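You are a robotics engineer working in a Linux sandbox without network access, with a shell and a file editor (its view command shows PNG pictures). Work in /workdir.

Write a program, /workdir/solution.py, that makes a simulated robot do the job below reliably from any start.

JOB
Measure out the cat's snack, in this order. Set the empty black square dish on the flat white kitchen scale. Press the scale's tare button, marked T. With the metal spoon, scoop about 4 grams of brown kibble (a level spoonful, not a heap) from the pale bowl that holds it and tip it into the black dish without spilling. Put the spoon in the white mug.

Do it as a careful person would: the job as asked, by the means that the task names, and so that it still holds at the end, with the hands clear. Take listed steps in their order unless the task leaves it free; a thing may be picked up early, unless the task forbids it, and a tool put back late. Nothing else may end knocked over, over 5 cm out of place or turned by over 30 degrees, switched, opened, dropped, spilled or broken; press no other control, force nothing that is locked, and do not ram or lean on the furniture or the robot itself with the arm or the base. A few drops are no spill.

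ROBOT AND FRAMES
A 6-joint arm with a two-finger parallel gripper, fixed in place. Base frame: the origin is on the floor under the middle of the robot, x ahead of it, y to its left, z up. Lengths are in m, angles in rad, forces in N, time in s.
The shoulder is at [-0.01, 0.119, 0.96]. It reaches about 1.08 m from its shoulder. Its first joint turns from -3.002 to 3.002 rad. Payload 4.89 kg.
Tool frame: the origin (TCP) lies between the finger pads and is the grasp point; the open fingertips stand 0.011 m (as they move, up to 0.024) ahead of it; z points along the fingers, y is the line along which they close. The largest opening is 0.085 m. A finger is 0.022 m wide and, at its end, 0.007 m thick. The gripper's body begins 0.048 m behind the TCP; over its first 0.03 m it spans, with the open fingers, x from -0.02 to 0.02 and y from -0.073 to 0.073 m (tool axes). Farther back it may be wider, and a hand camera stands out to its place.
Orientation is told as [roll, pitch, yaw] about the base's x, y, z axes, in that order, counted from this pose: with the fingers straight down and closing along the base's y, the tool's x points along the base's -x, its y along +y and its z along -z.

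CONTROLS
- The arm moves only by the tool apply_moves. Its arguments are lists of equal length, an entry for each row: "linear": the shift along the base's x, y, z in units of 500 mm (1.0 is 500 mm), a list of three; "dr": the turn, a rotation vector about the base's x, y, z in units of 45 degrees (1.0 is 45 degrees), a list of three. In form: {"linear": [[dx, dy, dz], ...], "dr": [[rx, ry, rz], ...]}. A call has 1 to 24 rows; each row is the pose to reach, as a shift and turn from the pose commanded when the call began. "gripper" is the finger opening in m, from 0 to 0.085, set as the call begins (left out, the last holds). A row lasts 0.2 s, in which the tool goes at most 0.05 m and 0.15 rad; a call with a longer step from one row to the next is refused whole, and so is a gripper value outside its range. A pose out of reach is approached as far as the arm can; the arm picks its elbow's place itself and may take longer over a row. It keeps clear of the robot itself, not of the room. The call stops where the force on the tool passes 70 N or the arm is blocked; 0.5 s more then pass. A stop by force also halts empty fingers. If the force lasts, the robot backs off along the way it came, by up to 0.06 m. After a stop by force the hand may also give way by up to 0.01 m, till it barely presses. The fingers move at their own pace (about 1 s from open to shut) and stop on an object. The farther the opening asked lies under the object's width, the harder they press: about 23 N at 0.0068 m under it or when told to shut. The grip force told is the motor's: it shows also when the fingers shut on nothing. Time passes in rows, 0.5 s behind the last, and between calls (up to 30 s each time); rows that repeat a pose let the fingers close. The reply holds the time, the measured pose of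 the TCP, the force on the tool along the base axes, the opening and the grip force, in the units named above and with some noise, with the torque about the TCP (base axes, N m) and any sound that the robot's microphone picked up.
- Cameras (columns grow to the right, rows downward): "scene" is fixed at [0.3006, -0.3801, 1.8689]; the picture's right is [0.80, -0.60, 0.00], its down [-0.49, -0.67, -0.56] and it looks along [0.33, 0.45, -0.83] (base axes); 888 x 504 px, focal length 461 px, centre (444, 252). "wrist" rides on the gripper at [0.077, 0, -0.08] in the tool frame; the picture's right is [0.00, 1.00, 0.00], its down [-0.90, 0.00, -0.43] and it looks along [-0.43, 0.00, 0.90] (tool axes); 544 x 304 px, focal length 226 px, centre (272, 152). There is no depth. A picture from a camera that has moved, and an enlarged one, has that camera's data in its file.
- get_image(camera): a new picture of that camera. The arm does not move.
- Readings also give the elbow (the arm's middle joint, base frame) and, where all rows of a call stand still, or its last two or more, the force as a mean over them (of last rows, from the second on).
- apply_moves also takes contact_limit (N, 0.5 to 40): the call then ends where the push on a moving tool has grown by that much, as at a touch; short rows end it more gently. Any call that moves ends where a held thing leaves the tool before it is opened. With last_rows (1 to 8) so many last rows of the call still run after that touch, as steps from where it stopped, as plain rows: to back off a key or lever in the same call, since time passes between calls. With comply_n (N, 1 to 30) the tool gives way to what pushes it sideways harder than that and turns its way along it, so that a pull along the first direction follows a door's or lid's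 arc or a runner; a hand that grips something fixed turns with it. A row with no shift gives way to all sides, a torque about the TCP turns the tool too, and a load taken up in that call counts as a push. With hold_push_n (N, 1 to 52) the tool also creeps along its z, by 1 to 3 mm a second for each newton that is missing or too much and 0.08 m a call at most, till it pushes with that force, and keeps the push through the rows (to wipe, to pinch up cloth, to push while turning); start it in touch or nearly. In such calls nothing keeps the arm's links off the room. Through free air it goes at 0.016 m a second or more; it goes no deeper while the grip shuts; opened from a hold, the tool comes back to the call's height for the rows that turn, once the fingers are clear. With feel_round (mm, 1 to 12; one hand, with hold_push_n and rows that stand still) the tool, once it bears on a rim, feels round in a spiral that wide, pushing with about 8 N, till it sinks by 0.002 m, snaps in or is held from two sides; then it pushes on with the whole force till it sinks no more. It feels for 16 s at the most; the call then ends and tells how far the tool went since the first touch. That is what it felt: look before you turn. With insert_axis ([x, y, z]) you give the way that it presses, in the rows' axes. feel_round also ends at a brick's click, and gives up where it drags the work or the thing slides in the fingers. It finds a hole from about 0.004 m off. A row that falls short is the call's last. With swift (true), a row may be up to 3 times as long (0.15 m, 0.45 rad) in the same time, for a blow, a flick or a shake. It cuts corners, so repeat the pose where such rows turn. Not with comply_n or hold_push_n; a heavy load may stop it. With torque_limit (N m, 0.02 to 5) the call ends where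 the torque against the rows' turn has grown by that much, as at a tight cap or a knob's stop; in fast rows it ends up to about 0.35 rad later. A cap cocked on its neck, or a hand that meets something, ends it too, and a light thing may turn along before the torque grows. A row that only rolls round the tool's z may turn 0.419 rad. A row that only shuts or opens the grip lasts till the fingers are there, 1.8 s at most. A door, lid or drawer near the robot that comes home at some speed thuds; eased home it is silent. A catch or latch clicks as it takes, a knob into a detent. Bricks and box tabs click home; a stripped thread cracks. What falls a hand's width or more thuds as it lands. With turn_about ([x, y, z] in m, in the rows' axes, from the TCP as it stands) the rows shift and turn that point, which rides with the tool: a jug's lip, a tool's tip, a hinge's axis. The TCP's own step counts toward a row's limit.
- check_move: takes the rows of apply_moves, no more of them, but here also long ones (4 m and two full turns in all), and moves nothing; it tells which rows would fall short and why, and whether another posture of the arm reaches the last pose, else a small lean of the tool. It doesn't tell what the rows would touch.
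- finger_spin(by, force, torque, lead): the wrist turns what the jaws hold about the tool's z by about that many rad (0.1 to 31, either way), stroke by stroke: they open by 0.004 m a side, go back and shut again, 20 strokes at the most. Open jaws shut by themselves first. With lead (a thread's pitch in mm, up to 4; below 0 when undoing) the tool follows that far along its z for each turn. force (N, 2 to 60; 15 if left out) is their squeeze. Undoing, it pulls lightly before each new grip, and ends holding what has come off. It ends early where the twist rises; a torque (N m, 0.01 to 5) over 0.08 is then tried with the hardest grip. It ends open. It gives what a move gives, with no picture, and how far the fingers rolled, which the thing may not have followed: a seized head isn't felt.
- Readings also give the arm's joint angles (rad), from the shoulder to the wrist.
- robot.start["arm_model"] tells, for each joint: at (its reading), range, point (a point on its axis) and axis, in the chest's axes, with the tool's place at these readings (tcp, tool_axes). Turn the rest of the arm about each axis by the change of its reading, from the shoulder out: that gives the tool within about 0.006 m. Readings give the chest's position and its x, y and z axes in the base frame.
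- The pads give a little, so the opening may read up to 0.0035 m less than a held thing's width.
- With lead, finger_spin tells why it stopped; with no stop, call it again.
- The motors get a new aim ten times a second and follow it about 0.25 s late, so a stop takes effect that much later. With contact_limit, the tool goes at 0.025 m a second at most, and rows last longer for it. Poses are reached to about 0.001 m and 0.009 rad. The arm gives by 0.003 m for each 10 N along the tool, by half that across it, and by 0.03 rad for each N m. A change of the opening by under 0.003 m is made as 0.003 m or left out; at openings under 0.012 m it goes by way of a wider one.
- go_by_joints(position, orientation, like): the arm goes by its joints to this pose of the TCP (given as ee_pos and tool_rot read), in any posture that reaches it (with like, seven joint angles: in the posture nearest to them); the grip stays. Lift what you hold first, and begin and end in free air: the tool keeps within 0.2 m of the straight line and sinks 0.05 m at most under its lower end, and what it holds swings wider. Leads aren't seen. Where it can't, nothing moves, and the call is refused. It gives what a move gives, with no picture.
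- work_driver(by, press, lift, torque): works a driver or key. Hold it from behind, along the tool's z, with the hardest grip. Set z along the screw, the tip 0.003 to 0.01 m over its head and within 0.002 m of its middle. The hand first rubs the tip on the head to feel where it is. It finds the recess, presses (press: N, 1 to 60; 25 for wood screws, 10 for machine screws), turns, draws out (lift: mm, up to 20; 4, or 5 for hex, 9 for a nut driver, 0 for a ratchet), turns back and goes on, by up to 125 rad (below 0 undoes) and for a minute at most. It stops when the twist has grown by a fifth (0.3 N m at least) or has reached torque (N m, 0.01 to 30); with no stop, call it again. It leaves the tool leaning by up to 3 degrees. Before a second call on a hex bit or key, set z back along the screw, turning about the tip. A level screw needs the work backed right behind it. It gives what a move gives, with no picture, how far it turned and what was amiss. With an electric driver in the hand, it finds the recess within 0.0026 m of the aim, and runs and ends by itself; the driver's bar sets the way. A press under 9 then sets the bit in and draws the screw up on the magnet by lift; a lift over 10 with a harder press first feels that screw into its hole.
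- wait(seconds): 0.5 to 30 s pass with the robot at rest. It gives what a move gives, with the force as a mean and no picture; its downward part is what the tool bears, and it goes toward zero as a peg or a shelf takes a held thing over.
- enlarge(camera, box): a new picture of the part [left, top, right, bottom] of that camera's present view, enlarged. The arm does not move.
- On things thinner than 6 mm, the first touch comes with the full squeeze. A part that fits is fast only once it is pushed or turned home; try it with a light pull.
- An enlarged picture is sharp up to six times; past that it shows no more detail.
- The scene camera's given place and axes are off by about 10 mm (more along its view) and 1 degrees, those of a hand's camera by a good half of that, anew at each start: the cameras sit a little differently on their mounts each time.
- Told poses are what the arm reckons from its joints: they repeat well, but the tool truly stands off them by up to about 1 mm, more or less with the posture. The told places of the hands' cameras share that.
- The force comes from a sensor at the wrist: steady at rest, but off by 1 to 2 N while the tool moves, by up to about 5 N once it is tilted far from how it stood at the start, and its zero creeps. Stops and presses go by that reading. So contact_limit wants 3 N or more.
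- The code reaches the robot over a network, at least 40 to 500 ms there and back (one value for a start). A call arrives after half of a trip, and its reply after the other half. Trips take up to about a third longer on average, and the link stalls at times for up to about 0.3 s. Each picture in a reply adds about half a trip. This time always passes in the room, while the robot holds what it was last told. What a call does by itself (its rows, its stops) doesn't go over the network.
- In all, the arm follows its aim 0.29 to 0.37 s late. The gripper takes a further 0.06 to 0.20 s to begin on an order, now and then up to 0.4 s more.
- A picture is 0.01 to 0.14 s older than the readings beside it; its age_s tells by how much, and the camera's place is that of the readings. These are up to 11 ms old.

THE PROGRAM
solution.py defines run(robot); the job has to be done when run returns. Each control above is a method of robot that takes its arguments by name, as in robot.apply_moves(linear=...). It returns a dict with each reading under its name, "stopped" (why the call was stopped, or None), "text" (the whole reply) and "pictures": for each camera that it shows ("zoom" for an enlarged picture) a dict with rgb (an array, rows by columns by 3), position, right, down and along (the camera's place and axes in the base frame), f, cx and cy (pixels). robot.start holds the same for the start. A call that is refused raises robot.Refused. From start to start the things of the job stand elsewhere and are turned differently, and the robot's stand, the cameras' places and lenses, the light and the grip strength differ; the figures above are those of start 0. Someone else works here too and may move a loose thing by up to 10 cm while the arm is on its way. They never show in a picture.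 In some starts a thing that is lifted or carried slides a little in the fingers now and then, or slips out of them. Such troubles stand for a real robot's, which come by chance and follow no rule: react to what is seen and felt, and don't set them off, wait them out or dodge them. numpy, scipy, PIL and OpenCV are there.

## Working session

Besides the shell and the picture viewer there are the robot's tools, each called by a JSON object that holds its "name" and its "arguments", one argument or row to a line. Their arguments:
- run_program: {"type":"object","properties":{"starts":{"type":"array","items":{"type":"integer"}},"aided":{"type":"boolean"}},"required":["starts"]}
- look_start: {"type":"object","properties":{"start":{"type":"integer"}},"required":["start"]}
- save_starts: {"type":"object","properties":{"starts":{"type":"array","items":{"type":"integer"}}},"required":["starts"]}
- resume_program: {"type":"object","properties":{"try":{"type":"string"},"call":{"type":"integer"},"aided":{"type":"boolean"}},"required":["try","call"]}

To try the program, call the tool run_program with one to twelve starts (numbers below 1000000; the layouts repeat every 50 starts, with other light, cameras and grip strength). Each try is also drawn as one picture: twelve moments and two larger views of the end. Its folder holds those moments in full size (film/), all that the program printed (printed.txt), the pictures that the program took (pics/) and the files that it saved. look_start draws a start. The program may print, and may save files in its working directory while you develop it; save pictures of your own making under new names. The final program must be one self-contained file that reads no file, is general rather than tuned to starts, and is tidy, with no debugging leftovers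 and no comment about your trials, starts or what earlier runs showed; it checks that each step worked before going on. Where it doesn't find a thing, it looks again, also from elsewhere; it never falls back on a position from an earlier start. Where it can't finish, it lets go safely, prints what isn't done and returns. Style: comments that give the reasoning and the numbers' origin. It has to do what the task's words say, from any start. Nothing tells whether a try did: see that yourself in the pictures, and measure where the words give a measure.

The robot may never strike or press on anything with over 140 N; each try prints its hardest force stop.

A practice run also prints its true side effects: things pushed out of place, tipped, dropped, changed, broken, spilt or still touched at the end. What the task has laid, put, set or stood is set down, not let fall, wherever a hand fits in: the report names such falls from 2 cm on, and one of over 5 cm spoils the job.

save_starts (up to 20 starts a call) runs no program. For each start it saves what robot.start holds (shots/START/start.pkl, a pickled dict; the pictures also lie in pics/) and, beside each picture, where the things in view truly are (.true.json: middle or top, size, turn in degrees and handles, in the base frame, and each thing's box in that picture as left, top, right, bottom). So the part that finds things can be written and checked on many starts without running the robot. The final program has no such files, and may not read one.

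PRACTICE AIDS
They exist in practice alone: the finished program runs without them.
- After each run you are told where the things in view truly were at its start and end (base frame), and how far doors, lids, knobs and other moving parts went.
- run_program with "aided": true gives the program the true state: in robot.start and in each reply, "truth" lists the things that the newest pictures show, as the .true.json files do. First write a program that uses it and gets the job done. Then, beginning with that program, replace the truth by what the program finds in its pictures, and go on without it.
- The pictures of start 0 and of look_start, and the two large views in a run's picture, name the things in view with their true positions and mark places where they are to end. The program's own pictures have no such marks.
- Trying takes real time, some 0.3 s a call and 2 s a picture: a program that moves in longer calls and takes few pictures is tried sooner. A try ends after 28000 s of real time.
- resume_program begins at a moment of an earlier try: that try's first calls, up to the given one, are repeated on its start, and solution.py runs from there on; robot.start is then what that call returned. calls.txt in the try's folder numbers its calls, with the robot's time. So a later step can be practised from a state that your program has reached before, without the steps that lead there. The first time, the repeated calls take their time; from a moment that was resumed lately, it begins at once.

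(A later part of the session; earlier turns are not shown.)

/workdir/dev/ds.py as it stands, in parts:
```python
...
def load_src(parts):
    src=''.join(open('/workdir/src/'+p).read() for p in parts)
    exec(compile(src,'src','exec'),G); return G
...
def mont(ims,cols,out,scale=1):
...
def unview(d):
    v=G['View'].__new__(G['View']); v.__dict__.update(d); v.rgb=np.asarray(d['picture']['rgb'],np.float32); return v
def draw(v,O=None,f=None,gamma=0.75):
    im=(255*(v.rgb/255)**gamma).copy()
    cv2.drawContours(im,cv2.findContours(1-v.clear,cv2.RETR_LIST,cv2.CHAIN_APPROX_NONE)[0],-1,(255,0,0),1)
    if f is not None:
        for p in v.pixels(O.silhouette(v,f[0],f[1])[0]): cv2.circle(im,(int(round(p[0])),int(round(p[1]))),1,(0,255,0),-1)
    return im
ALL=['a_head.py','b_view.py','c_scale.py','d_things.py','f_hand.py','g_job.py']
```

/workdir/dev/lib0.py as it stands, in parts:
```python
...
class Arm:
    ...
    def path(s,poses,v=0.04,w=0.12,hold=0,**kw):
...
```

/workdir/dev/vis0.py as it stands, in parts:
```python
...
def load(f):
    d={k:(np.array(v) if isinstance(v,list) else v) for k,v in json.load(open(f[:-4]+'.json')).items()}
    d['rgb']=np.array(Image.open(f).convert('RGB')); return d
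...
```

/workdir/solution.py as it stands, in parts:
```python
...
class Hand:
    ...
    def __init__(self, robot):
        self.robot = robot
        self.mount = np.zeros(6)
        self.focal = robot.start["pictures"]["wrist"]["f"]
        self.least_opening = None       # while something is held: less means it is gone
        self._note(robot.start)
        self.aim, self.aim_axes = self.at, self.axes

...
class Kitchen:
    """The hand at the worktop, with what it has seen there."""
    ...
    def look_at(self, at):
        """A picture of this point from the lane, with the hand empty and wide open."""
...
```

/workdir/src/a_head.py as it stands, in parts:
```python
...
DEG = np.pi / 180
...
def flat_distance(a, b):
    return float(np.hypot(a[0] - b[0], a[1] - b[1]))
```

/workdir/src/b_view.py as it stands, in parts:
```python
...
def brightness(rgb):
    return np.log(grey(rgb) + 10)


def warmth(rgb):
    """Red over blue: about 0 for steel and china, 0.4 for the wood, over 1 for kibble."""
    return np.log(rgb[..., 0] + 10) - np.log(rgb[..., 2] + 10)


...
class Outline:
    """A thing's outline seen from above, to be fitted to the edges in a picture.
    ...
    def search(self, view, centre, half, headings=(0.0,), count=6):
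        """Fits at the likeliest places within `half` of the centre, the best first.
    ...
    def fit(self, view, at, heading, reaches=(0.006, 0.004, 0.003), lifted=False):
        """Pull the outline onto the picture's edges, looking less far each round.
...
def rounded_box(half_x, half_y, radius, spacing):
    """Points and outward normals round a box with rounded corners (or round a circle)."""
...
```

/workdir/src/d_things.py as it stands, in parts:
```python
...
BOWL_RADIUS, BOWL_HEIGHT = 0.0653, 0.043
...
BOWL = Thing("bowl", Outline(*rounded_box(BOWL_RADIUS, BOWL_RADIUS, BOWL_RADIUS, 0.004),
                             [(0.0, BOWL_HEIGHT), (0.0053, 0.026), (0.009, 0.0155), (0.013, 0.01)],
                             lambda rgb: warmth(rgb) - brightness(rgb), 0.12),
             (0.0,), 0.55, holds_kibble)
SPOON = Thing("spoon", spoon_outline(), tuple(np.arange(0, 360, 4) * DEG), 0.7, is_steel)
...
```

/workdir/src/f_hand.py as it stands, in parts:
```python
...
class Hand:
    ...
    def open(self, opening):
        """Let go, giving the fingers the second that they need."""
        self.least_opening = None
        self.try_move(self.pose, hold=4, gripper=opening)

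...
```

```bash
cd /workdir && ls runs | tail -30; ls runs/025_start3; for s in 3 18 20 21; do echo "=== $s"; cat runs/025_start$s/printed.txt | head -20; grep -v "^.*get_bear" runs/025_start$s/trace.txt | cut -c1-170 | sed -n 14,70p; done
```

```text
022_start1
022_start3
022_start4
022_start7
023_start0
023_start10
023_start11
023_start12
023_start13
023_start14
023_start16
023_start4
023_start8
023_start9
024_start14
024_start15
024_start16
024_start17
024_start2
024_start3
024_start53
024_start66
025_start16
025_start17
025_start18
025_start19
025_start20
025_start21
025_start3
025_start66
calls.txt
film
film.png
log.pkl
pics
printed.txt
solution.py
trace.txt
=== 3
Looking again: the held thing slipped out.
Looking again: the bowl is not where it was.
Looking again: the bowl is not where it was.
Looking again: the bowl is not where it was.
Looking again: the held thing slipped out.
Stopping: the spoon was not found.
Not done: measuring out 4 g of kibble; putting the spoon in the mug. The scale last showed 0 g.
counts []
  80.3 scale_stands -> True
  80.3 read_display -> 0
  80.3 tare -> None
  84.5 spot bowl 0.15 -> (0.5259 0.0297 0.9109 h-0.0 s0.78)
  88.1 spot mug 0.15 -> (0.7775 0.2412 0.9109 h-0.0 s0.61)
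  90.2 spot spoon 0.15 -> (0.5672 0.2048 0.9109 h215.8 s1.00)
  99.9 confirm spoon -> (0.5660 0.2046 0.9109 h215.8 s1.00)
 103.4    stop: stopped in row 7: touchs [0.5529 0.1956 0.9343] [0.  0.4 0.7]
 105.4 shut_on 0.005 0.013 -> True
 105.4   opening 0.0088 [0.5529 0.1956 0.9345]
 105.4 seat err 1.0 slide [ 0.6 -0.2  0. ] open 0.0088 True
 107.5    stop: stopped in row 4: the held thing left the tool; the commanded pose is now the measured one [0.5535 0.1958 0.9589] [ 0.   1.  -1.1]
 110.8 free_hand -> None
 115.5 spot dish 0.15 -> (0.6190 -0.3587 0.9289 h0.1 s1.00)
 119.8 spot bowl 0.15 -> (0.5260 0.0292 0.9109 h-0.0 s0.79)
 123.3 spot mug 0.15 -> (0.7772 0.2413 0.9109 h-0.0 s0.59)
 125.2 spot spoon 0.15 -> (0.5705 0.2078 0.9109 h216.0 s0.99)
 134.7 confirm spoon -> (0.5698 0.2075 0.9109 h216.0 s0.99)
 138.3    stop: stopped in row 7: touchs [0.5574 0.1985 0.9339] [0.1 0.6 0.1]
 140.9 shut_on 0.005 0.013 -> True
 140.9   opening 0.0088 [0.5574 0.1985 0.9342]
 140.9 seat err 1.1 slide [ 1.  -0.2  0. ] open 0.0088 True
 148.7 spot bowl 0.13 -> None
 150.3 spot bowl 0.13 -> None
 152.0 spot bowl 0.13 -> None
 160.9    stop: stopped in row 15: touch [0.5581 0.1991 0.9348] [0.1 0.5 0.4]
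 164.2 free_hand -> None
 168.8 spot dish 0.15 -> (0.6184 -0.3584 0.9289 h0.2 s0.95)
 173.1 spot bowl 0.15 -> (0.5261 0.0294 0.9109 h-0.0 s0.78)
 176.6 spot mug 0.15 -> (0.7769 0.2415 0.9109 h-0.0 s0.57)
 178.5 spot spoon 0.15 -> (0.5744 0.2105 0.9109 h216.1 s1.00)
 187.8 confirm spoon -> (0.5734 0.2105 0.9109 h216.1 s1.00)
 191.4    stop: stopped in row 7: touchs [0.5609 0.201  0.9339] [0.6 0.8 0.4]
 193.4 shut_on 0.005 0.013 -> True
 193.4   opening 0.0088 [0.5608 0.201  0.9342]
 193.4 seat err 1.1 slide [ 0.6 -0.2  0. ] open 0.0088 True
 201.6 spot bowl 0.13 -> None
 203.1 spot bowl 0.13 -> None
 204.7 spot bowl 0.13 -> None
 213.6    stop: stopped in row 15: touch [0.5617 0.2018 0.9345] [ 0.5 -0.1  0.2]
 216.9 free_hand -> None
 221.7 spot dish 0.15 -> (0.6187 -0.3582 0.9289 h0.0 s1.00)
 225.9 spot bowl 0.15 -> (0.5260 0.0295 0.9109 h0.0 s0.78)
 229.6 spot mug 0.15 -> (0.7768 0.2412 0.9109 h0.0 s0.58)
 231.6 spot spoon 0.15 -> (0.5753 0.2113 0.9109 h215.6 s1.00)
 240.4 confirm spoon -> (0.5746 0.2110 0.9109 h215.6 s1.00)
 243.9    stop: stopped in row 7: touchs [0.5621 0.2019 0.9338] [0.  0.6 0.9]
 246.6 shut_on 0.005 0.013 -> True
 246.6   opening 0.0088 [0.562  0.202  0.9341]
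 246.6 seat err 1.0 slide [ 1.  -0.3  0. ] open 0.0088 True
 254.5 spot bowl 0.13 -> None
 256.0 spot bowl 0.13 -> None
 257.6 spot bowl 0.13 -> None
 260.4    stop: stopped in row 9: the held thing left the tool; the commanded pose is now the measured one [0.5563 0.1676 1.0273] [-0.1  0.1 -0.3]
 263.4 free_hand -> None
 268.1 spot dish 0.15 -> (0.6188 -0.3584 0.9289 h-0.1 s0.99)
 272.3 spot bowl 0.15 -> (0.5263 0.0294 0.9109 h0.0 s0.77)
=== 18
Looking again: the dish is not where it was.
Looking again: the held thing slipped out.
Looking again: the bowl is not where it was.
Looking again: the held thing slipped out.
Stopping: the arm was stopped on its way.
Not done: measuring out 4 g of kibble; putting the spoon in the mug. The scale last showed 0 g.
counts []
  68.8 spot dish 0.15 -> (0.6177 -0.1095 0.9103 h2.7 s0.97)
  71.5 spot dish 0.04 -> (0.6183 -0.1086 0.9103 h2.2 s0.84)
  74.6 spot bowl 0.15 -> (0.5757 0.1673 0.9103 h-0.0 s0.87)
  79.8 confirm dish -> (0.6183 -0.1093 0.9103 h2.2 s0.84)
  84.4 shut_on 0.0012 0.008 -> True
  84.4   opening 0.0028 [ 0.5697 -0.1116  0.9487]
  88.1 scale_stands -> True
  90.4    stop: stopped in row 8: touchs [ 0.6202 -0.2585  0.9665] [0.3 0.  1.1]
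  97.8 scale_stands -> True
  99.9 spot dish 0.15 -> (0.6687 -0.2577 0.9283 h0.1 s1.00)
 104.6 scale_stands -> True
 107.6    stop: stopped in row 11: touch [ 0.5644 -0.3139  0.9527] [ 0.5 -0.4  2.9]
 110.9 scale_stands -> True
 110.9 read_display -> 0
 110.9 tare -> None
 114.9 spot bowl 0.15 -> (0.5754 0.1673 0.9103 h0.0 s0.83)
 117.9 spot mug 0.15 -> (0.8250 0.3410 0.9103 h-0.0 s0.71)
 120.7 spot spoon 0.15 -> (0.6310 0.2705 0.9103 h0.2 s1.00)
 133.9 confirm spoon -> (0.6306 0.2706 0.9103 h0.2 s1.00)
 136.9    stop: stopped in row 6: touchs [0.6461 0.2706 0.9337] [ 0.4 -0.2  0.5]
 138.8 shut_on 0.005 0.013 -> True
 138.8   opening 0.0088 [0.646  0.2706 0.934 ]
 138.8 seat err 0.6 slide [-0.1 -0.6  0. ] open 0.0088 True
 146.9 spot bowl 0.13 -> None
 148.1 spot bowl 0.13 -> None
 149.2 spot bowl 0.13 -> None
 158.4    stop: stopped in row 15: touch [0.6457 0.271  0.9341] [-0.1 -0.1  0.8]
 162.0 free_hand -> None
 169.3 spot dish 0.15 -> (0.6684 -0.2579 0.9283 h0.2 s1.00)
 173.3 spot bowl 0.15 -> (0.5755 0.1672 0.9103 h-0.0 s0.84)
 176.3 spot mug 0.15 -> (0.8248 0.3409 0.9103 h-0.0 s0.75)
 179.2 spot spoon 0.15 -> (0.6299 0.2717 0.9103 h-0.0 s1.00)
 192.3 confirm spoon -> (0.6299 0.2715 0.9103 h-0.0 s1.00)
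 195.3    stop: stopped in row 6: touchs [0.6454 0.2712 0.934 ] [-0.4 -0.4  1.1]
 197.9 shut_on 0.005 0.013 -> True
 197.9   opening 0.0088 [0.6453 0.2713 0.9343]
 197.9 seat err 0.7 slide [ 0.4 -0.6  0. ] open 0.0088 True
 206.1 spot bowl 0.13 -> None
 207.4 spot bowl 0.13 -> None
 211.7 free_hand -> None
 215.9 spot dish 0.15 -> (0.6691 -0.2579 0.9283 h0.2 s1.00)
 220.0 spot bowl 0.15 -> (0.5757 0.1675 0.9103 h-0.0 s0.68)
 223.0 spot mug 0.15 -> (0.8251 0.3411 0.9103 h-0.0 s0.71)
 225.8 spot spoon 0.15 -> None
 227.2 spot spoon 0.15 -> None
 228.6 spot spoon 0.15 -> None
 233.5 spot spoon 0.15 -> None
 236.5 spot spoon 0.15 -> None
 239.6 spot spoon 0.15 -> None
 242.6 spot spoon 0.15 -> None
 245.8 spot spoon 0.15 -> None
=== 20
Looking again: the bowl is not where it was.
Looking again: the bowl is not where it was.
Looking again: the bowl is not where it was.
Looking again: the bowl is not where it was.
Looking again: the bowl is not where it was.
Looking again: the bowl is not where it was.
Looking again: the bowl is not where it was.
Looking again: the bowl is not where it was.
Looking again: the bowl is not where it was.
Looking again: the bowl is not where it was.
Looking again: the bowl is not where it was.
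Looking again: the bowl is not where it was.
Stopping: too many setbacks.
Not done: measuring out 4 g of kibble; putting the spoon in the mug. The scale last showed 0 g.
counts []
  77.1 scale_stands -> True
  77.1 read_display -> 0
  77.1 tare -> None
  81.2 spot bowl 0.15 -> (0.5968 0.0864 0.9107 h0.0 s1.00)
  84.7 spot mug 0.15 -> (0.8237 0.2904 0.9107 h-0.0 s0.74)
  87.8 spot spoon 0.15 -> (0.6326 0.3485 0.9107 h293.4 s1.00)
  99.4 confirm spoon -> (0.6327 0.3489 0.9107 h293.4 s1.00)
 102.8    stop: stopped in row 6: touchs [0.6393 0.3349 0.934 ] [0.4 0.1 0.6]
 105.4 shut_on 0.005 0.013 -> True
 105.4   opening 0.0092 [0.6392 0.335  0.9344]
 105.4 seat err 0.7 slide [ 0.8 -0.6  0. ] open 0.0092 True
 112.2 spot bowl 0.13 -> None
 113.7 spot bowl 0.13 -> None
 115.2 spot bowl 0.13 -> None
 123.9    stop: stopped in row 16: touch [0.6394 0.3359 0.9345] [0.4 0.3 0.5]
 127.1 free_hand -> None
 132.3 spot dish 0.15 -> (0.6681 -0.3097 0.9287 h0.5 s1.00)
 136.4 spot bowl 0.15 -> (0.5967 0.0866 0.9107 h0.0 s1.00)
 139.9 spot mug 0.15 -> (0.8238 0.2905 0.9107 h0.0 s0.75)
 143.0 spot spoon 0.15 -> (0.6332 0.3501 0.9107 h292.7 s1.00)
 154.3 confirm spoon -> (0.6334 0.3502 0.9107 h292.7 s1.00)
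 157.7    stop: stopped in row 7: touchs [0.6394 0.3357 0.9343] [ 0.  -0.1  0.8]
 159.7 shut_on 0.005 0.013 -> True
 159.7   opening 0.0092 [0.6394 0.3357 0.9346]
 159.7 seat err 0.8 slide [0.7 0.1 0. ] open 0.0092 True
 166.6 spot bowl 0.13 -> None
 168.1 spot bowl 0.13 -> None
 169.5 spot bowl 0.13 -> None
 178.2    stop: stopped in row 16: touch [0.639  0.3363 0.9344] [0.8 0.1 0.4]
 181.4 free_hand -> None
 186.7 spot dish 0.15 -> (0.6680 -0.3097 0.9287 h0.3 s1.00)
 190.8 spot bowl 0.15 -> (0.5969 0.0866 0.9107 h0.0 s1.00)
 194.3 spot mug 0.15 -> (0.8238 0.2900 0.9107 h-0.0 s0.76)
 197.3 spot spoon 0.15 -> (0.6332 0.3503 0.9107 h293.2 s1.00)
 208.8 confirm spoon -> (0.6327 0.3510 0.9107 h293.2 s1.00)
 212.1    stop: stopped in row 6: touchs [0.6389 0.3365 0.9341] [ 0.3 -0.4  1. ]
 214.5 shut_on 0.005 0.013 -> True
 214.5   opening 0.0092 [0.6389 0.3365 0.9345]
 214.5 seat err 0.6 slide [ 0.8 -0.2  0. ] open 0.0092 True
 221.4 spot bowl 0.13 -> None
 222.9 spot bowl 0.13 -> None
 224.3 spot bowl 0.13 -> None
 233.1    stop: stopped in row 16: touch [0.6388 0.3377 0.9345] [0.7 0.  0.5]
 236.3 free_hand -> None
 241.5 spot dish 0.15 -> (0.6682 -0.3095 0.9287 h0.1 s1.00)
 245.6 spot bowl 0.15 -> (0.5968 0.0864 0.9107 h-0.0 s1.00)
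 249.1 spot mug 0.15 -> (0.8237 0.2902 0.9107 h-0.0 s0.74)
 252.2 spot spoon 0.15 -> (0.6329 0.3516 0.9107 h293.0 s1.00)
 263.8 confirm spoon -> (0.6325 0.3520 0.9107 h293.0 s1.00)
 267.2    stop: stopped in row 6: touchs [0.6387 0.3377 0.9344] [ 0.6 -0.4  0.8]
 269.6 shut_on 0.005 0.013 -> True
 269.6   opening 0.0092 [0.6387 0.3378 0.9347]
 269.6 seat err 0.6 slide [0.7 0.1 0. ] open 0.0092 True
 276.4 spot bowl 0.13 -> None
 277.9 spot bowl 0.13 -> None
 279.4 spot bowl 0.13 -> None
 288.0    stop: stopped in row 15: touch [0.6385 0.3386 0.9344] [0.2 0.2 1.1]
=== 21
Looking again: the held thing slipped out.
Stopping: the spoon was not found.
Not done: measuring out 4 g of kibble; putting the spoon in the mug. The scale last showed 0 g.
counts []
  83.8 scale_stands -> True
  83.8 read_display -> 0
  83.8 tare -> None
  88.4 spot bowl 0.15 -> (0.5651 0.0934 0.9097 h-0.0 s1.00)
  91.7 spot mug 0.15 -> (0.7749 0.2894 0.9097 h-0.0 s0.65)
  94.8 spot spoon 0.15 -> (0.5532 0.2341 0.9097 h186.8 s0.98)
 102.4 confirm spoon -> (0.5530 0.2342 0.9097 h186.8 s0.98)
 105.9    stop: stopped in row 6: touchs [0.5381 0.2323 0.9331] [-0.4 -0.9  1.2]
 108.0 shut_on 0.005 0.013 -> True
 108.0   opening 0.0092 [0.5382 0.2323 0.9335]
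 108.0 seat err 0.7 slide [ 1.  -0.3  0. ] open 0.0092 True
 116.2    stop: stopped in row 9: the held thing left the tool; the commanded pose is now the measured one [0.5652 0.0786 0.9917] [-0.4 -0.6  0. ]
 119.4 free_hand -> None
 123.8 spot dish 0.15 -> (0.6183 -0.3106 0.9277 h0.6 s1.00)
 128.2 spot bowl 0.15 -> (0.5651 0.0932 0.9097 h-0.0 s0.98)
 131.5 spot mug 0.15 -> (0.7749 0.2890 0.9097 h-0.0 s0.70)
 134.7 spot spoon 0.15 -> None
 136.4 spot spoon 0.15 -> None
 138.3 spot spoon 0.15 -> None
 143.3 spot spoon 0.15 -> None
 146.7 spot spoon 0.15 -> None
 150.0 spot spoon 0.15 -> None
 153.3 spot spoon 0.15 -> None
 157.0 spot spoon 0.15 -> None
 160.5 spot spoon 0.15 -> None
 163.8 spot spoon 0.15 -> None
 167.3 spot spoon 0.15 -> None
 171.6 free_hand -> None
```

```bash
cd /workdir && cat dev/ds.py dev/t18.py dev/slides.py dev/ed.py; cat build.sh
```

```text
import pickle,glob,numpy as np,cv2,sys,os
G={}
def load_src(parts):
    src=''.join(open('/workdir/src/'+p).read() for p in parts)
    exec(compile(src,'src','exec'),G); return G
def datasets():
    out={}
    for f in sorted(glob.glob('/workdir/runs/01[34]_start*/data.pkl')):
        out[int(f.split('start')[1].split('/')[0])]=pickle.load(open(f,'rb'))
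    return dict(sorted(out.items()))
def truth(e,name):
    for t in e['truth']:
        if t['name']==name: return t
def mont(ims,cols,out,scale=1):
    h=max(i.shape[0] for i in ims); w=max(i.shape[1] for i in ims)
    rows=(len(ims)+cols-1)//cols
    M=np.zeros((rows*h,cols*w,3),np.uint8)
    for k,i in enumerate(ims):
        if i.ndim==2: i=np.dstack([i]*3)
        M[k//cols*h:k//cols*h+i.shape[0],k%cols*w:k%cols*w+i.shape[1]]=np.clip(i,0,255)
    if scale!=1: M=cv2.resize(M,None,fx=scale,fy=scale,interpolation=cv2.INTER_AREA if scale<1 else cv2.INTER_CUBIC)
    cv2.imwrite('/workdir/view/'+out+'.png',M[...,::-1])
class FakeHand:
    def __init__(s,e): s.at=e['at']; s.axes=e['axes']; s.opening=e['opening']; s.held_points=None
def view(e,mount):
    return G['View'](e['pic'],mount,G['Hand'].blockers(FakeHand(e)))
def unview(d):
    v=G['View'].__new__(G['View']); v.__dict__.update(d); v.rgb=np.asarray(d['picture']['rgb'],np.float32); return v
def draw(v,O=None,f=None,gamma=0.75):
    im=(255*(v.rgb/255)**gamma).copy()
    cv2.drawContours(im,cv2.findContours(1-v.clear,cv2.RETR_LIST,cv2.CHAIN_APPROX_NONE)[0],-1,(255,0,0),1)
    if f is not None:
        for p in v.pixels(O.silhouette(v,f[0],f[1])[0]): cv2.circle(im,(int(round(p[0])),int(round(p[1]))),1,(0,255,0),-1)
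    return im
ALL=['a_head.py','b_view.py','c_scale.py','d_things.py','f_hand.py','g_job.py']
import sys,glob,json; sys.path.insert(0,'dev')
from ds import *
g=load_src(ALL); globals().update(g)
def pic(f):
    p=json.load(open(f[:-3]+'json')); p['rgb']=cv2.imread(f)[...,::-1].copy(); return p
def vw(p,opening=0.085,mount=np.zeros(6)):
    h=Hand.__new__(Hand); h.mount=mount; h.opening=opening
    return h._view({'pictures':{'wrist':p}},'wrist')
if __name__=='__main__':
    print(json.load(open('runs/022_start4/pics/005_wrist.json')))
    for f,c in zip(sorted(glob.glob('runs/022_start4/pics/*wrist.png'))[1:],[(0.64,0.35),(0.64,0.05),(0.64,-0.28)]):
        v=vw(pic(f)); r=find_scale(v,np.array([*c,0.918]),0.25); print(f,r, r and v.pixels(r.at))
import sys,re,numpy as np
for r in sys.argv[1:]:
    last=None; out=[]; n=0
    for l in open(r+'/trace.txt'):
        if 'shut_on 0.005' in l: last=None; n+=1
        m=re.search(r'slide \[(.*)\] open (\S+) (\w+)',l)
        if m:
            s=np.array(m.group(1).split(),float)
            if last is None:
                if np.abs(s).max()>2: out.append('g%d start(%.1f,%.1f)'%(n,s[0],s[1]))
            elif np.abs(s-last).max()>1.8: out.append('g%d(%.1f,%.1f)'%(n,(s-last)[0],(s-last)[2]))
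            if m.group(3)=='False': out.append('F')
            last=s
        if 'left the' in l: out.append('OUT%d'%n)
    print(r[5:],' '.join(out))
def sub(f,a,b,c=1):
    p='/workdir/'+(f if '/' in f else 'src/'+f)
    s=open(p).read(); assert a in s,(f,a); open(p,'w').write(s.replace(a,b,c))
#!/bin/sh
cd /workdir
cat src/a_head.py src/b_view.py src/c_scale.py src/d_things.py src/f_hand.py src/g_job.py > solution.py
for f in "$@"; do cat dev/$f.py >> solution.py; done
python -m py_compile solution.py && rm -rf __pycache__ && wc -l solution.py
```

```bash
cd /workdir && cat > dev/t25.py <<'E'
import sys; sys.path.insert(0,'dev')
from ds import *
g=load_src(ALL); globals().update(g)
ims=[]
for r in ['025_start3','025_start18','025_start20','025_start21','025_start19']:
    L=pickle.load(open('runs/%s/log.pkl'%r,'rb'))
    E=[e for e in L if e['tag']=='spot' and e['thing']=='bowl' and e['half']==0.13][:2]
    for e in E:
        v=unview(e['view']); gs=np.array([*e['guess'][:2],0.9105])
        fits=BOWL.outline.search(v,gs,0.13)
        f=BOWL.outline.fit(v,gs,0.0)
        print(r,[ (np.round(1e3*(x.at-gs)[:2]).tolist(),round(x.score,2)) for x in fits[:3]], np.round(1e3*(f.at-gs)[:2]),round(f.score,2))
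        ims.append(draw(v,BOWL.outline,f))
mont(ims,2,'a')
E
python dev/t25.py
```

```text
025_start3 [([-79.0, -3.0], np.float64(0.5)), ([92.0, 35.0], np.float64(0.3)), ([-121.0, -12.0], np.float64(0.3))] [ 0. -2.] 0.48
025_start3 [([-112.0, 25.0], np.float64(0.29)), ([108.0, 49.0], np.float64(0.29)), ([-119.0, -7.0], np.float64(0.23))] [0. 1.] 0.54
025_start18 [([-84.0, -29.0], np.float64(0.33)), ([93.0, 8.0], np.float64(0.26)), ([-93.0, -35.0], np.float64(0.21))] [0. 0.] 0.0
025_start18 [([-121.0, -34.0], np.float64(0.27)), ([106.0, 21.0], 0.0), ([108.0, 17.0], 0.0)] [-0.  0.] 0.53
025_start20 [([-96.0, -26.0], np.float64(0.4)), ([-118.0, -26.0], np.float64(0.31)), ([-98.0, -49.0], np.float64(0.22))] [ 0. -1.] 0.55
025_start20 [([-70.0, 8.0], np.float64(0.35)), ([90.0, 39.0], np.float64(0.28)), ([102.0, 28.0], np.float64(0.19))] [-0.  0.] 0.74
025_start19 [([0.0, -0.0], np.float64(0.7)), ([-103.0, -24.0], np.float64(0.33)), ([-124.0, -17.0], np.float64(0.33))] [ 0. -0.] 0.7
025_start19 [([0.0, 1.0], np.float64(1.0)), ([-113.0, -87.0], np.float64(0.28)), ([-92.0, -81.0], np.float64(0.22))] [0. 1.] 1.0
```

View /workdir/view/a.png

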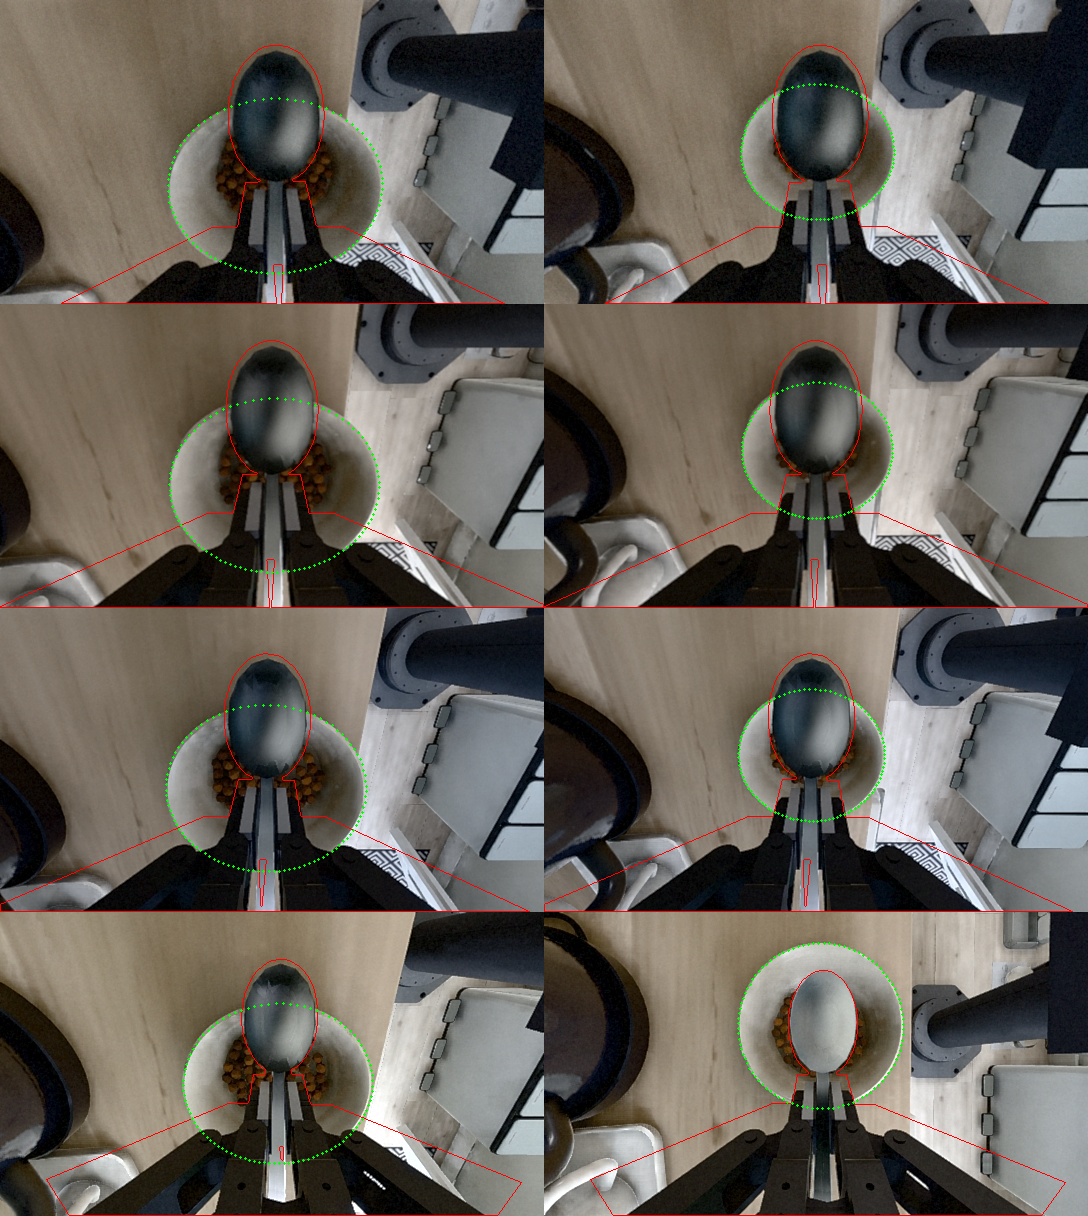

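```bash
cd /workdir && python dev/slides.py $(ls -d runs/02[0-5]_start*) 2>&1; grep -n "EDGE_GRIP =" runs/02*_start4/solution.py runs/024_start3/solution.py runs/025_start3/solution.py; for r in runs/02[2-5]_start*; do echo $r $(grep -c "confirm spoon" $r/trace.txt) $(grep -c "left the" $r/trace.txt); done | column -c 200
```

```text
020_start16 g2(-6.8,-1.6) g2(-4.1,-1.2) F
020_start2 g2(-1.9,-1.0) g2(-4.8,-1.2) g2(-2.2,-0.5) g2(-3.2,-0.7) F g3(-3.8,-1.6)
020_start3 g2 start(-5.7,0.2) g2(-2.2,-0.4) g2(-3.8,-0.6) F g3(-4.0,-0.9)
020_start5 g2(-0.1,-1.9) g2(-1.3,2.2) g2(0.9,-2.5)
020_start6 
021_start1 F
021_start2 F g2(-3.7,-2.0) g3(-1.6,-4.6)
021_start3 g2(-5.0,-1.6) F g2(-2.2,-0.4) g3(-3.5,-4.8) F g3(-3.6,-5.7) F g3(-0.1,2.2) F g4(-2.5,-4.8) F OUT5
021_start7 g1(-3.5,-1.5) g2 start(-3.5,0.4) g2(-9.5,25.8) F
022_start1 g2 start(-2.7,0.2) g2(1.7,-2.5)
022_start3 g1(-4.7,-0.5) g2(-2.8,-0.7) g2(-5.8,-1.8) F g3(-1.5,-3.1)
022_start4 
022_start7 
023_start0 
023_start10 
023_start11 
023_start12 
023_start13 
023_start14 g2(-5.1,-1.6)
023_start16 OUT1 g3(-3.6,-2.0) F g5(-1.4,-3.9)
023_start4 
023_start8 
023_start9 
024_start14 g2(-4.5,-1.9)
024_start15 
024_start16 g2(-8.8,-3.7) F g3(-4.4,-2.1) g3(-6.3,-1.4) F
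024_start17 
024_start2 
024_start3 OUT2 g5(-2.8,-1.4) g5(-3.1,-1.0)
024_start53 g3 start(-5.1,-0.5) g3(4.0,0.9) g3(0.6,-2.1)
024_start66 OUT1 g2(-4.3,-4.9) F g3(-5.0,-2.5) g3(-4.1,-1.2) F F F F g5(-2.4,0.0) F F F F F g11(-1.6,-8.2)
025_start16 g2(-3.5,-1.0)
025_start17 g2(-6.3,-1.7)
025_start18 OUT0
025_start19 g1 start(2.5,-0.1) g2 start(-2.1,0.1)
025_start20 
025_start21 OUT1
025_start3 OUT1 OUT4 OUT5
025_start66 g2(-3.7,-2.1)
runs/022_start4/solution.py:705:EDGE_GRIP = Grip(np.array([-FINGER_HALF_WIDTH, 0.0, FINGER_REACH]), 0.086, 11 * DEG,
runs/023_start4/solution.py:706:EDGE_GRIP = Grip(np.array([-FINGER_HALF_WIDTH, 0.0, FINGER_REACH]), 0.086, 11 * DEG,
runs/024_start3/solution.py:717:EDGE_GRIP = Grip(FINGER_REACH, 0.08, 0.0, (0.008, 0.006, 0.004))
runs/025_start3/solution.py:722:EDGE_GRIP = Grip(FINGER_REACH, 0.074, 0.0, (0.008, 0.006, 0.004))bash: column: command not found
```

```bash
cd /workdir && for s in 16 66 17; do echo == $s; sed -n '/confirm spoon/,$p' runs/025_start$s/trace.txt | cut -c1-150 | head -50; done; tail -12 runs/025_start18/calls.txt | cut -c1-250
```

```text
== 16
 112.2 confirm spoon -> (0.5778 0.3848 0.9107 h54.9 s0.89)
 116.3    stop: stopped in row 7: touchs [0.5866 0.3975 0.9339] [0.7 0.2 0.5]
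 118.5 shut_on 0.005 0.013 -> True
 118.5   opening 0.0088 [0.5865 0.3975 0.9343]
 118.5 seat err 0.6 slide [ 0.3 -0.2  0. ] open 0.0088 True
 132.2 spot bowl 0.13 -> (0.6275 0.0391 0.9107 h-0.0 s0.70)
 132.2 seat err 0.6 slide [ 0.  -0.3 -0.4] open 0.0088 True
 137.4    stop: stopped in row 11: touch [0.628  0.0237 0.9776] [ 0.6 -0.1  0.4]
 144.6 shut_on 0.005 0.013 -> True
 144.6   opening 0.0088 [0.6276 0.0311 0.9655]
 144.6 seat err 1.4 slide [-0.6 -0.1  0. ] open 0.0088 True
 147.0 regrip -> None
 149.1 spot bowl 0.13 -> (0.6279 0.0397 0.9107 h0.0 s1.00)
 149.1 seat err 1.4 slide [-0.7 -0.2  0.2] open 0.0088 True
 159.8 scoop 0.012 -> 7
 165.7 spot bowl 0.13 -> (0.6275 0.0396 0.9107 h-0.0 s1.00)
 165.7 seat err 1.4 slide [-0.7 -0.3  0.2] open 0.0088 True
 176.6 scoop 0.009166666666666667 -> 8
 181.9 spot dish 0.13 -> (0.6679 -0.3092 0.9287 h0.3 s1.00)
 189.9 read_display -> 4
 194.2 spot bowl 0.13 -> (0.6280 0.0399 0.9107 h-0.0 s1.00)
 194.2 seat err 1.4 slide [-4.2 -0.3 -0.8] open 0.0084 True
 200.0    stop: stopped in row 11: touch [0.6286 0.0273 0.9659] [ 0.6 -0.3  0. ]
 207.8 shut_on 0.005 0.013 -> True
 207.8   opening 0.0112 [0.6281 0.066  0.9651]
 207.8 seat err 1.5 slide [0.5 0.1 0. ] open 0.0112 True
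 210.2 regrip -> None
 212.6 spot bowl 0.13 -> (0.6277 0.0401 0.9107 h-0.0 s1.00)
 212.6 seat err 1.5 slide [ 0.3 -0.   0.2] open 0.0112 True
 218.8 seat err 1.5 slide [ 0.6 -0.  -0.3] open 0.0112 True
 222.7 spot mug 0.02 -> (0.8241 0.2888 0.9107 h0.0 s0.61)
 238.6 handle shows True
 238.6 put_spoon_in_mug -> None
 247.4 spot dish 0.15 -> (0.6676 -0.3097 0.9287 h0.4 s1.00)
 250.9 scale_stands -> True
 250.9 read_display -> 4
== 66
 117.5 confirm spoon -> (0.5777 0.3849 0.9107 h54.9 s0.88)
 120.8    stop: stopped in row 6: touchs [0.587  0.3975 0.9338] [-0.2 -0.1  1.3]
 123.3 shut_on 0.005 0.013 -> True
 123.3   opening 0.0088 [0.587  0.3974 0.9341]
 123.3 seat err 1.0 slide [-0.6  0.5  0. ] open 0.0088 True
 135.7 spot bowl 0.13 -> (0.6290 0.0407 0.9107 h0.0 s0.70)
 135.7 seat err 1.0 slide [-0.9  0.5 -0.3] open 0.0088 True
 139.7    stop: stopped in row 10: touch [0.6282 0.0241 0.9773] [ 0.  -0.6  0.7]
 144.9 shut_on 0.005 0.013 -> True
 144.9   opening 0.0088 [0.6292 0.0325 0.9653]
 144.9 seat err 1.4 slide [-0.2 -0.   0. ] open 0.0088 True
 146.7 regrip -> None
 148.6 spot bowl 0.13 -> (0.6293 0.0401 0.9107 h-0.0 s1.00)
 148.6 seat err 1.4 slide [-0.3  0.   0.2] open 0.0088 True
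 158.0 scoop 0.012 -> 8
 162.8 spot dish 0.13 -> (0.6709 -0.3098 0.9287 h-0.2 s1.00)
 169.9 read_display -> 4
 173.6 spot bowl 0.13 -> (0.6293 0.0395 0.9107 h-0.0 s1.00)
 173.6 seat err 1.4 slide [-4.   0.2 -1.9] open 0.0088 True
 178.6    stop: stopped in row 11: touch [0.6294 0.0271 0.9661] [-0.3 -0.2  0. ]
 185.3 shut_on 0.005 0.013 -> True
 185.3   opening 0.0112 [0.6292 0.0653 0.9663]
 185.3 seat err 0.9 slide [-0.   0.2  0. ] open 0.0112 True
 187.1 regrip -> None
 189.0 spot bowl 0.13 -> (0.6293 0.0405 0.9107 h0.0 s1.00)
 189.0 seat err 0.9 slide [-0.3  0.1  0.1] open 0.0112 True
 194.5 seat err 0.9 slide [ 0.1  0.1 -0.1] open 0.0112 True
 197.6 spot mug 0.02 -> (0.8250 0.2899 0.9107 h0.0 s0.66)
 211.7 handle shows True
 211.7 put_spoon_in_mug -> None
 219.5 spot dish 0.15 -> (0.6693 -0.3105 0.9287 h-0.3 s1.00)
 223.0 scale_stands -> True
 223.0 read_display -> 4
== 17
 112.1 confirm spoon -> (0.5809 0.4059 0.9115 h30.0 s0.97)
 115.3    stop: stopped in row 7: touchs [0.5944 0.4131 0.9346] [-0.2  0.3  1.1]
 117.9 shut_on 0.005 0.013 -> True
 117.9   opening 0.0092 [0.5944 0.4131 0.935 ]
 117.9 seat err 1.5 slide [ 0.9 -0.3  0. ] open 0.0092 True
 130.9 spot bowl 0.13 -> (0.5694 0.2073 0.9115 h-0.0 s0.78)
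 130.9 seat err 1.5 slide [ 0.7 -0.3  0.1] open 0.0092 True
 134.9    stop: stopped in row 10: touch [0.57   0.1925 0.9783] [0.2 0.  1.7]
 140.6 shut_on 0.005 0.013 -> True
 140.6   opening 0.0088 [0.569  0.1995 0.9667]
 140.6 seat err 0.7 slide [-0.5  0.2  0. ] open 0.0088 True
 142.4 regrip -> None
 144.3 spot bowl 0.13 -> (0.5691 0.2077 0.9115 h0.0 s1.00)
 144.3 seat err 0.7 slide [-0.5  0.1  0. ] open 0.0088 True
 153.6 scoop 0.012 -> 8
 160.5 spot dish 0.13 -> (0.6191 -0.3107 0.9295 h-0.1 s1.00)
 164.4    stop: stopped in row 15: touch [ 0.6192 -0.2644  1.0231] [-0.6  2.4  2. ]
 168.6 read_display -> 4
 173.3 spot bowl 0.13 -> (0.5692 0.2074 0.9115 h-0.0 s1.00)
 173.3 seat err 0.7 slide [-6.8  0.3 -1.7] open 0.0083 True
 177.8    stop: stopped in row 10: touch [0.5689 0.1917 0.9686] [-0.4 -1.2 -1.4]
 185.1 shut_on 0.005 0.013 -> True
 185.1   opening 0.0112 [0.5688 0.2331 0.9666]
 185.1 seat err 0.2 slide [0.3 0.4 0. ] open 0.0112 True
 186.8 regrip -> None
 189.0 spot bowl 0.13 -> (0.5690 0.2079 0.9115 h-0.0 s1.00)
 189.0 seat err 0.2 slide [0.2 0.3 0.2] open 0.0112 True
 194.3 seat err 0.2 slide [0.2 0.2 0.3] open 0.0112 True
 197.6 spot mug 0.02 -> (0.7736 0.2896 0.9115 h-0.0 s0.56)
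 212.2 handle shows True
 212.2 put_spoon_in_mug -> None
 220.1 spot dish 0.15 -> (0.6184 -0.3115 0.9295 h0.3 s1.00)
 222.7 scale_stands -> True
 222.7 read_display -> 4
141 236.5 s apply_moves
142 236.6 s get_image
143 239.6 s apply_moves
144 239.6 s get_image
145 242.6 s apply_moves
146 242.6 s get_image
147 245.8 s apply_moves
148 245.9 s get_image
149 247.8 s apply_moves
150 249.4 s apply_moves
151 250.3 s apply_moves
152 251.9 s apply_moves
```

```bash
cd /workdir && cat > dev/t26.py <<'E'
import sys; sys.path.insert(0,'dev')
from ds import *
from multiprocessing import Pool
g=load_src(ALL); globals().update(g)
R=[(0.0, BOWL_HEIGHT), (0.0053, 0.026), (0.009, 0.0155), (0.013, 0.01)]
box=rounded_box(BOWL_RADIUS, BOWL_RADIUS, BOWL_RADIUS, 0.004)
O={'A':BOWL.outline,'B':Outline(*box,R,warmth,0.09,shiny=True),'C':Outline(*box,R,lambda c:warmth(c)-0.5*brightness(c),0.1,shiny=True),
 'D':Outline(*box,R,lambda c:warmth(c)-0.25*brightness(c),0.09,shiny=True)}
def work(r):
    try: L=pickle.load(open(r+'/log.pkl','rb'))
    except Exception as e: return []
    E=[e for e in L if e['tag']=='spot' and e['thing']=='bowl']
    T=[e['found'][0] for e in E if e['found'] and e['half']==0.15]
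    if not T: return []
    t=np.median(T,0); out=[]
    for half,n in ((0.15,2),(0.13,3)):
      for e in [e for e in E if e['half']==half][:n]:
        v=unview(e['view']); gs=np.array([*e['guess'][:2],t[2]]); row=[r[5:],half]
        for k,o in O.items():
            fits=o.search(v,gs,half)
            good=[f for f in fits if flat_distance(f.at,t)<0.005]; bad=[f.score for f in fits if flat_distance(f.at,t)>0.008]
            f=o.fit(v,t,0.0)
            row.append((good[0].score if good else 0,f.score,max(bad+[0]),1e3*flat_distance(f.at,t)))
        out.append(row)
    return out
if __name__=='__main__':
    rows=sum(Pool(8).map(work,sorted(glob.glob('runs/02[2-5]_start*'))),[])
    for half in (0.15,0.13):
        rr=[r for r in rows if r[1]==half]
        for i,k in enumerate(O):
            a=np.array([r[2+i] for r in rr])
            print(half,k,len(rr),'search',np.sort(a[:,0])[:10].round(2),'fit',np.sort(a[:,1])[:8].round(2),'false',np.sort(a[:,2])[-3:].round(2),'err',np.sort(a[:,3])[-3:].round(1))
E
nproc; OMP_NUM_THREADS=1 python dev/t26.py
```

```text
2
0.15 A 56 search [0.77 0.78 0.78 0.79 0.79 0.81 0.82 0.83 0.84 0.85] fit [0.77 0.78 0.78 0.79 0.79 0.81 0.82 0.83] false [0.4  0.42 0.45] err [0.3 0.3 0.3]
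0.15 B 56 search [0.83 0.84 0.85 0.85 0.85 0.86 0.86 0.88 0.88 0.88] fit [0.83 0.84 0.85 0.85 0.86 0.86 0.86 0.88] false [0.41 0.42 0.43] err [0.4 0.4 0.5]
0.15 C 56 search [0.78 0.8  0.8  0.8  0.81 0.82 0.85 0.85 0.85 0.85] fit [0.78 0.8  0.8  0.8  0.81 0.82 0.85 0.85] false [0.4 0.4 0.4] err [0.3 0.3 0.3]
0.15 D 56 search [0.79 0.81 0.82 0.82 0.83 0.84 0.84 0.85 0.85 0.85] fit [0.8  0.81 0.82 0.82 0.83 0.83 0.84 0.85] false [0.4  0.45 0.46] err [0.3 0.4 0.4]
0.13 A 81 search [0.   0.   0.   0.   0.   0.   0.   0.   0.   0.63] fit [0.   0.   0.48 0.52 0.53 0.54 0.55 0.55] false [0.47 0.48 0.53] err [0.8 2.2 2.4]
0.13 B 81 search [0.   0.   0.   0.   0.   0.   0.62 0.62 0.63 0.63] fit [0.57 0.62 0.63 0.63 0.65 0.65 0.65 0.67] false [0.48 0.53 0.6 ] err [1.6 1.7 1.9]
0.13 C 81 search [0.   0.   0.   0.   0.   0.   0.   0.   0.   0.63] fit [0.   0.   0.48 0.52 0.54 0.55 0.55 0.57] false [0.46 0.53 0.57] err [0.8 2.2 2.4]
0.13 D 81 search [0.   0.   0.   0.   0.   0.   0.   0.43 0.48 0.7 ] fit [0.43 0.5  0.53 0.53 0.57 0.57 0.6  0.6 ] false [0.48 0.52 0.55] err [1.1 2.1 2.2]
```

```bash
cd /workdir && cat > dev/t27.py <<'E'
import sys; sys.path.insert(0,'dev')
from ds import *
g=load_src(ALL); globals().update(g)
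ims=[]
SH=copy.copy(SPOON.outline); SH.shiny=True
for r in ['025_start3','025_start18','025_start21']:
    L=pickle.load(open('runs/%s/log.pkl'%r,'rb'))
    E=[e for e in L if e['tag']=='spot' and e['thing']=='bowl' and e['half']==0.15][-1:]
    for e in E:
        v=unview(e['view']); gs=np.array([*e['guess'][:2],0.9105+0.043])
        for O in (SPOON.outline,SH):
            fits=O.search(v,gs,0.1,SPOON.headings)
            print(r,[ (np.round(1e3*(x.at-gs)[:2]).tolist(),round(x.heading/DEG),round(float(x.score),2)) for x in fits[:3]])
        ims+= [draw(v),draw(v,SH,fits[0])]
mont(ims,2,'a',1.4)
E
python dev/t27.py
```

```text
025_start3 [([8.0, 6.0], 271, 0.87), ([-26.0, -3.0], 298, 0.38), ([8.0, 64.0], 88, 0.36)]
025_start3 [([8.0, 6.0], 271, 0.99), ([-26.0, -3.0], 299, 0.49), ([6.0, 49.0], 94, 0.38)]
025_start18 [([5.0, 9.0], 268, 0.82), ([9.0, 68.0], 85, 0.4), ([10.0, 84.0], 86, 0.4)]
025_start18 [([5.0, 9.0], 268, 0.92), ([9.0, 63.0], 85, 0.42), ([8.0, 46.0], 85, 0.4)]
025_start21 [([-2.0, 26.0], 269, 0.84), ([-3.0, 70.0], 91, 0.39), ([-2.0, 86.0], 91, 0.38)]
025_start21 [([-2.0, 27.0], 269, 0.9), ([-2.0, 74.0], 90, 0.42), ([-3.0, 81.0], 91, 0.4)]
```

View /workdir/view/a.png

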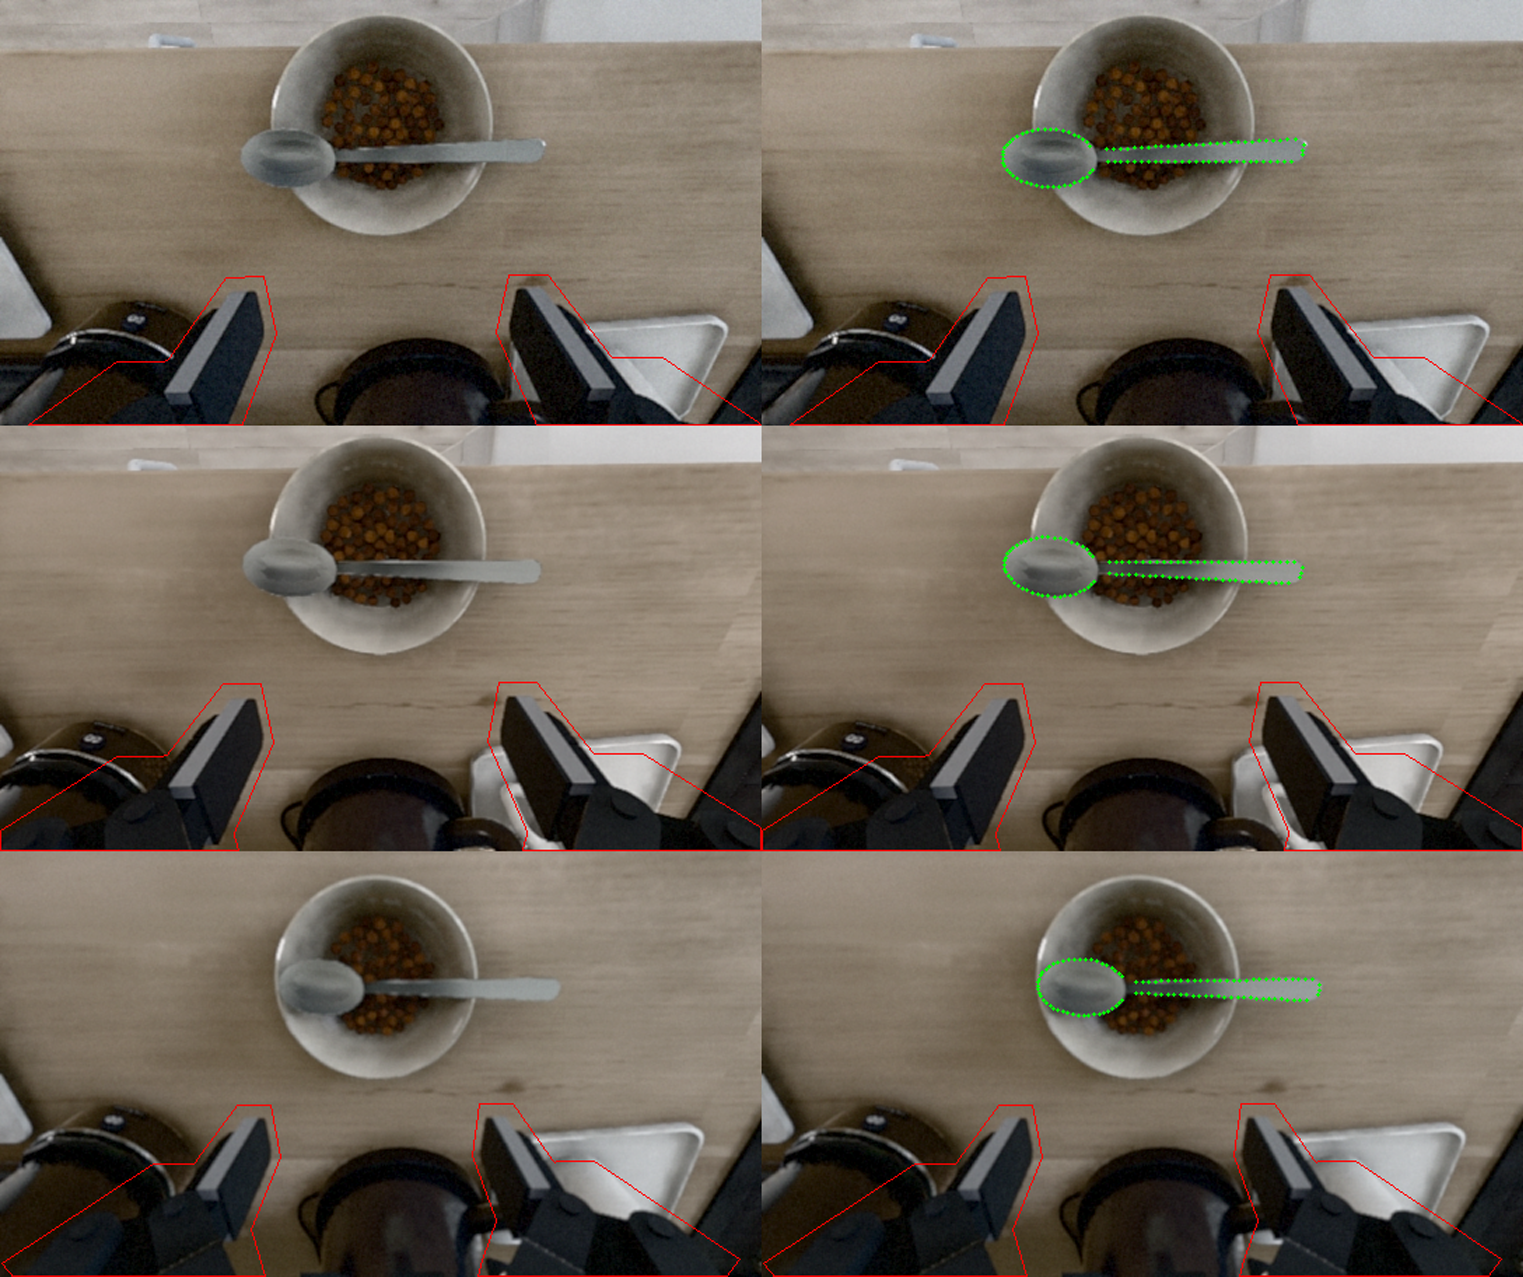

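```bash
cd /workdir && ./build.sh >/dev/null && cat >> solution.py <<'E'


def run(robot):
    k = Kitchen(robot); k.worktop = 0.9103; k.front = 0.5644
    print(robot.start.keys())
    am = robot.apply_moves
    def loud(**kw):
        r = am(**kw); print(len(kw["linear"]), r["text"][:700]); return r
    robot.apply_moves = loud
    try:
        k.look_at(np.array([0.5644 + 0.22, -0.259 + 0.7, 0.918]))
    except Trouble as e:
        print(e, k.hand.pose)
E
sed -i 's/^        self._note(robot.start)$/        self._note(robot.start if "opening" in robot.start else robot.wait(seconds=0.5))/' solution.py; grep -n "_note(robot" solution.py
```

```text
584:        self._note(robot.start if "opening" in robot.start else robot.wait(seconds=0.5))
```

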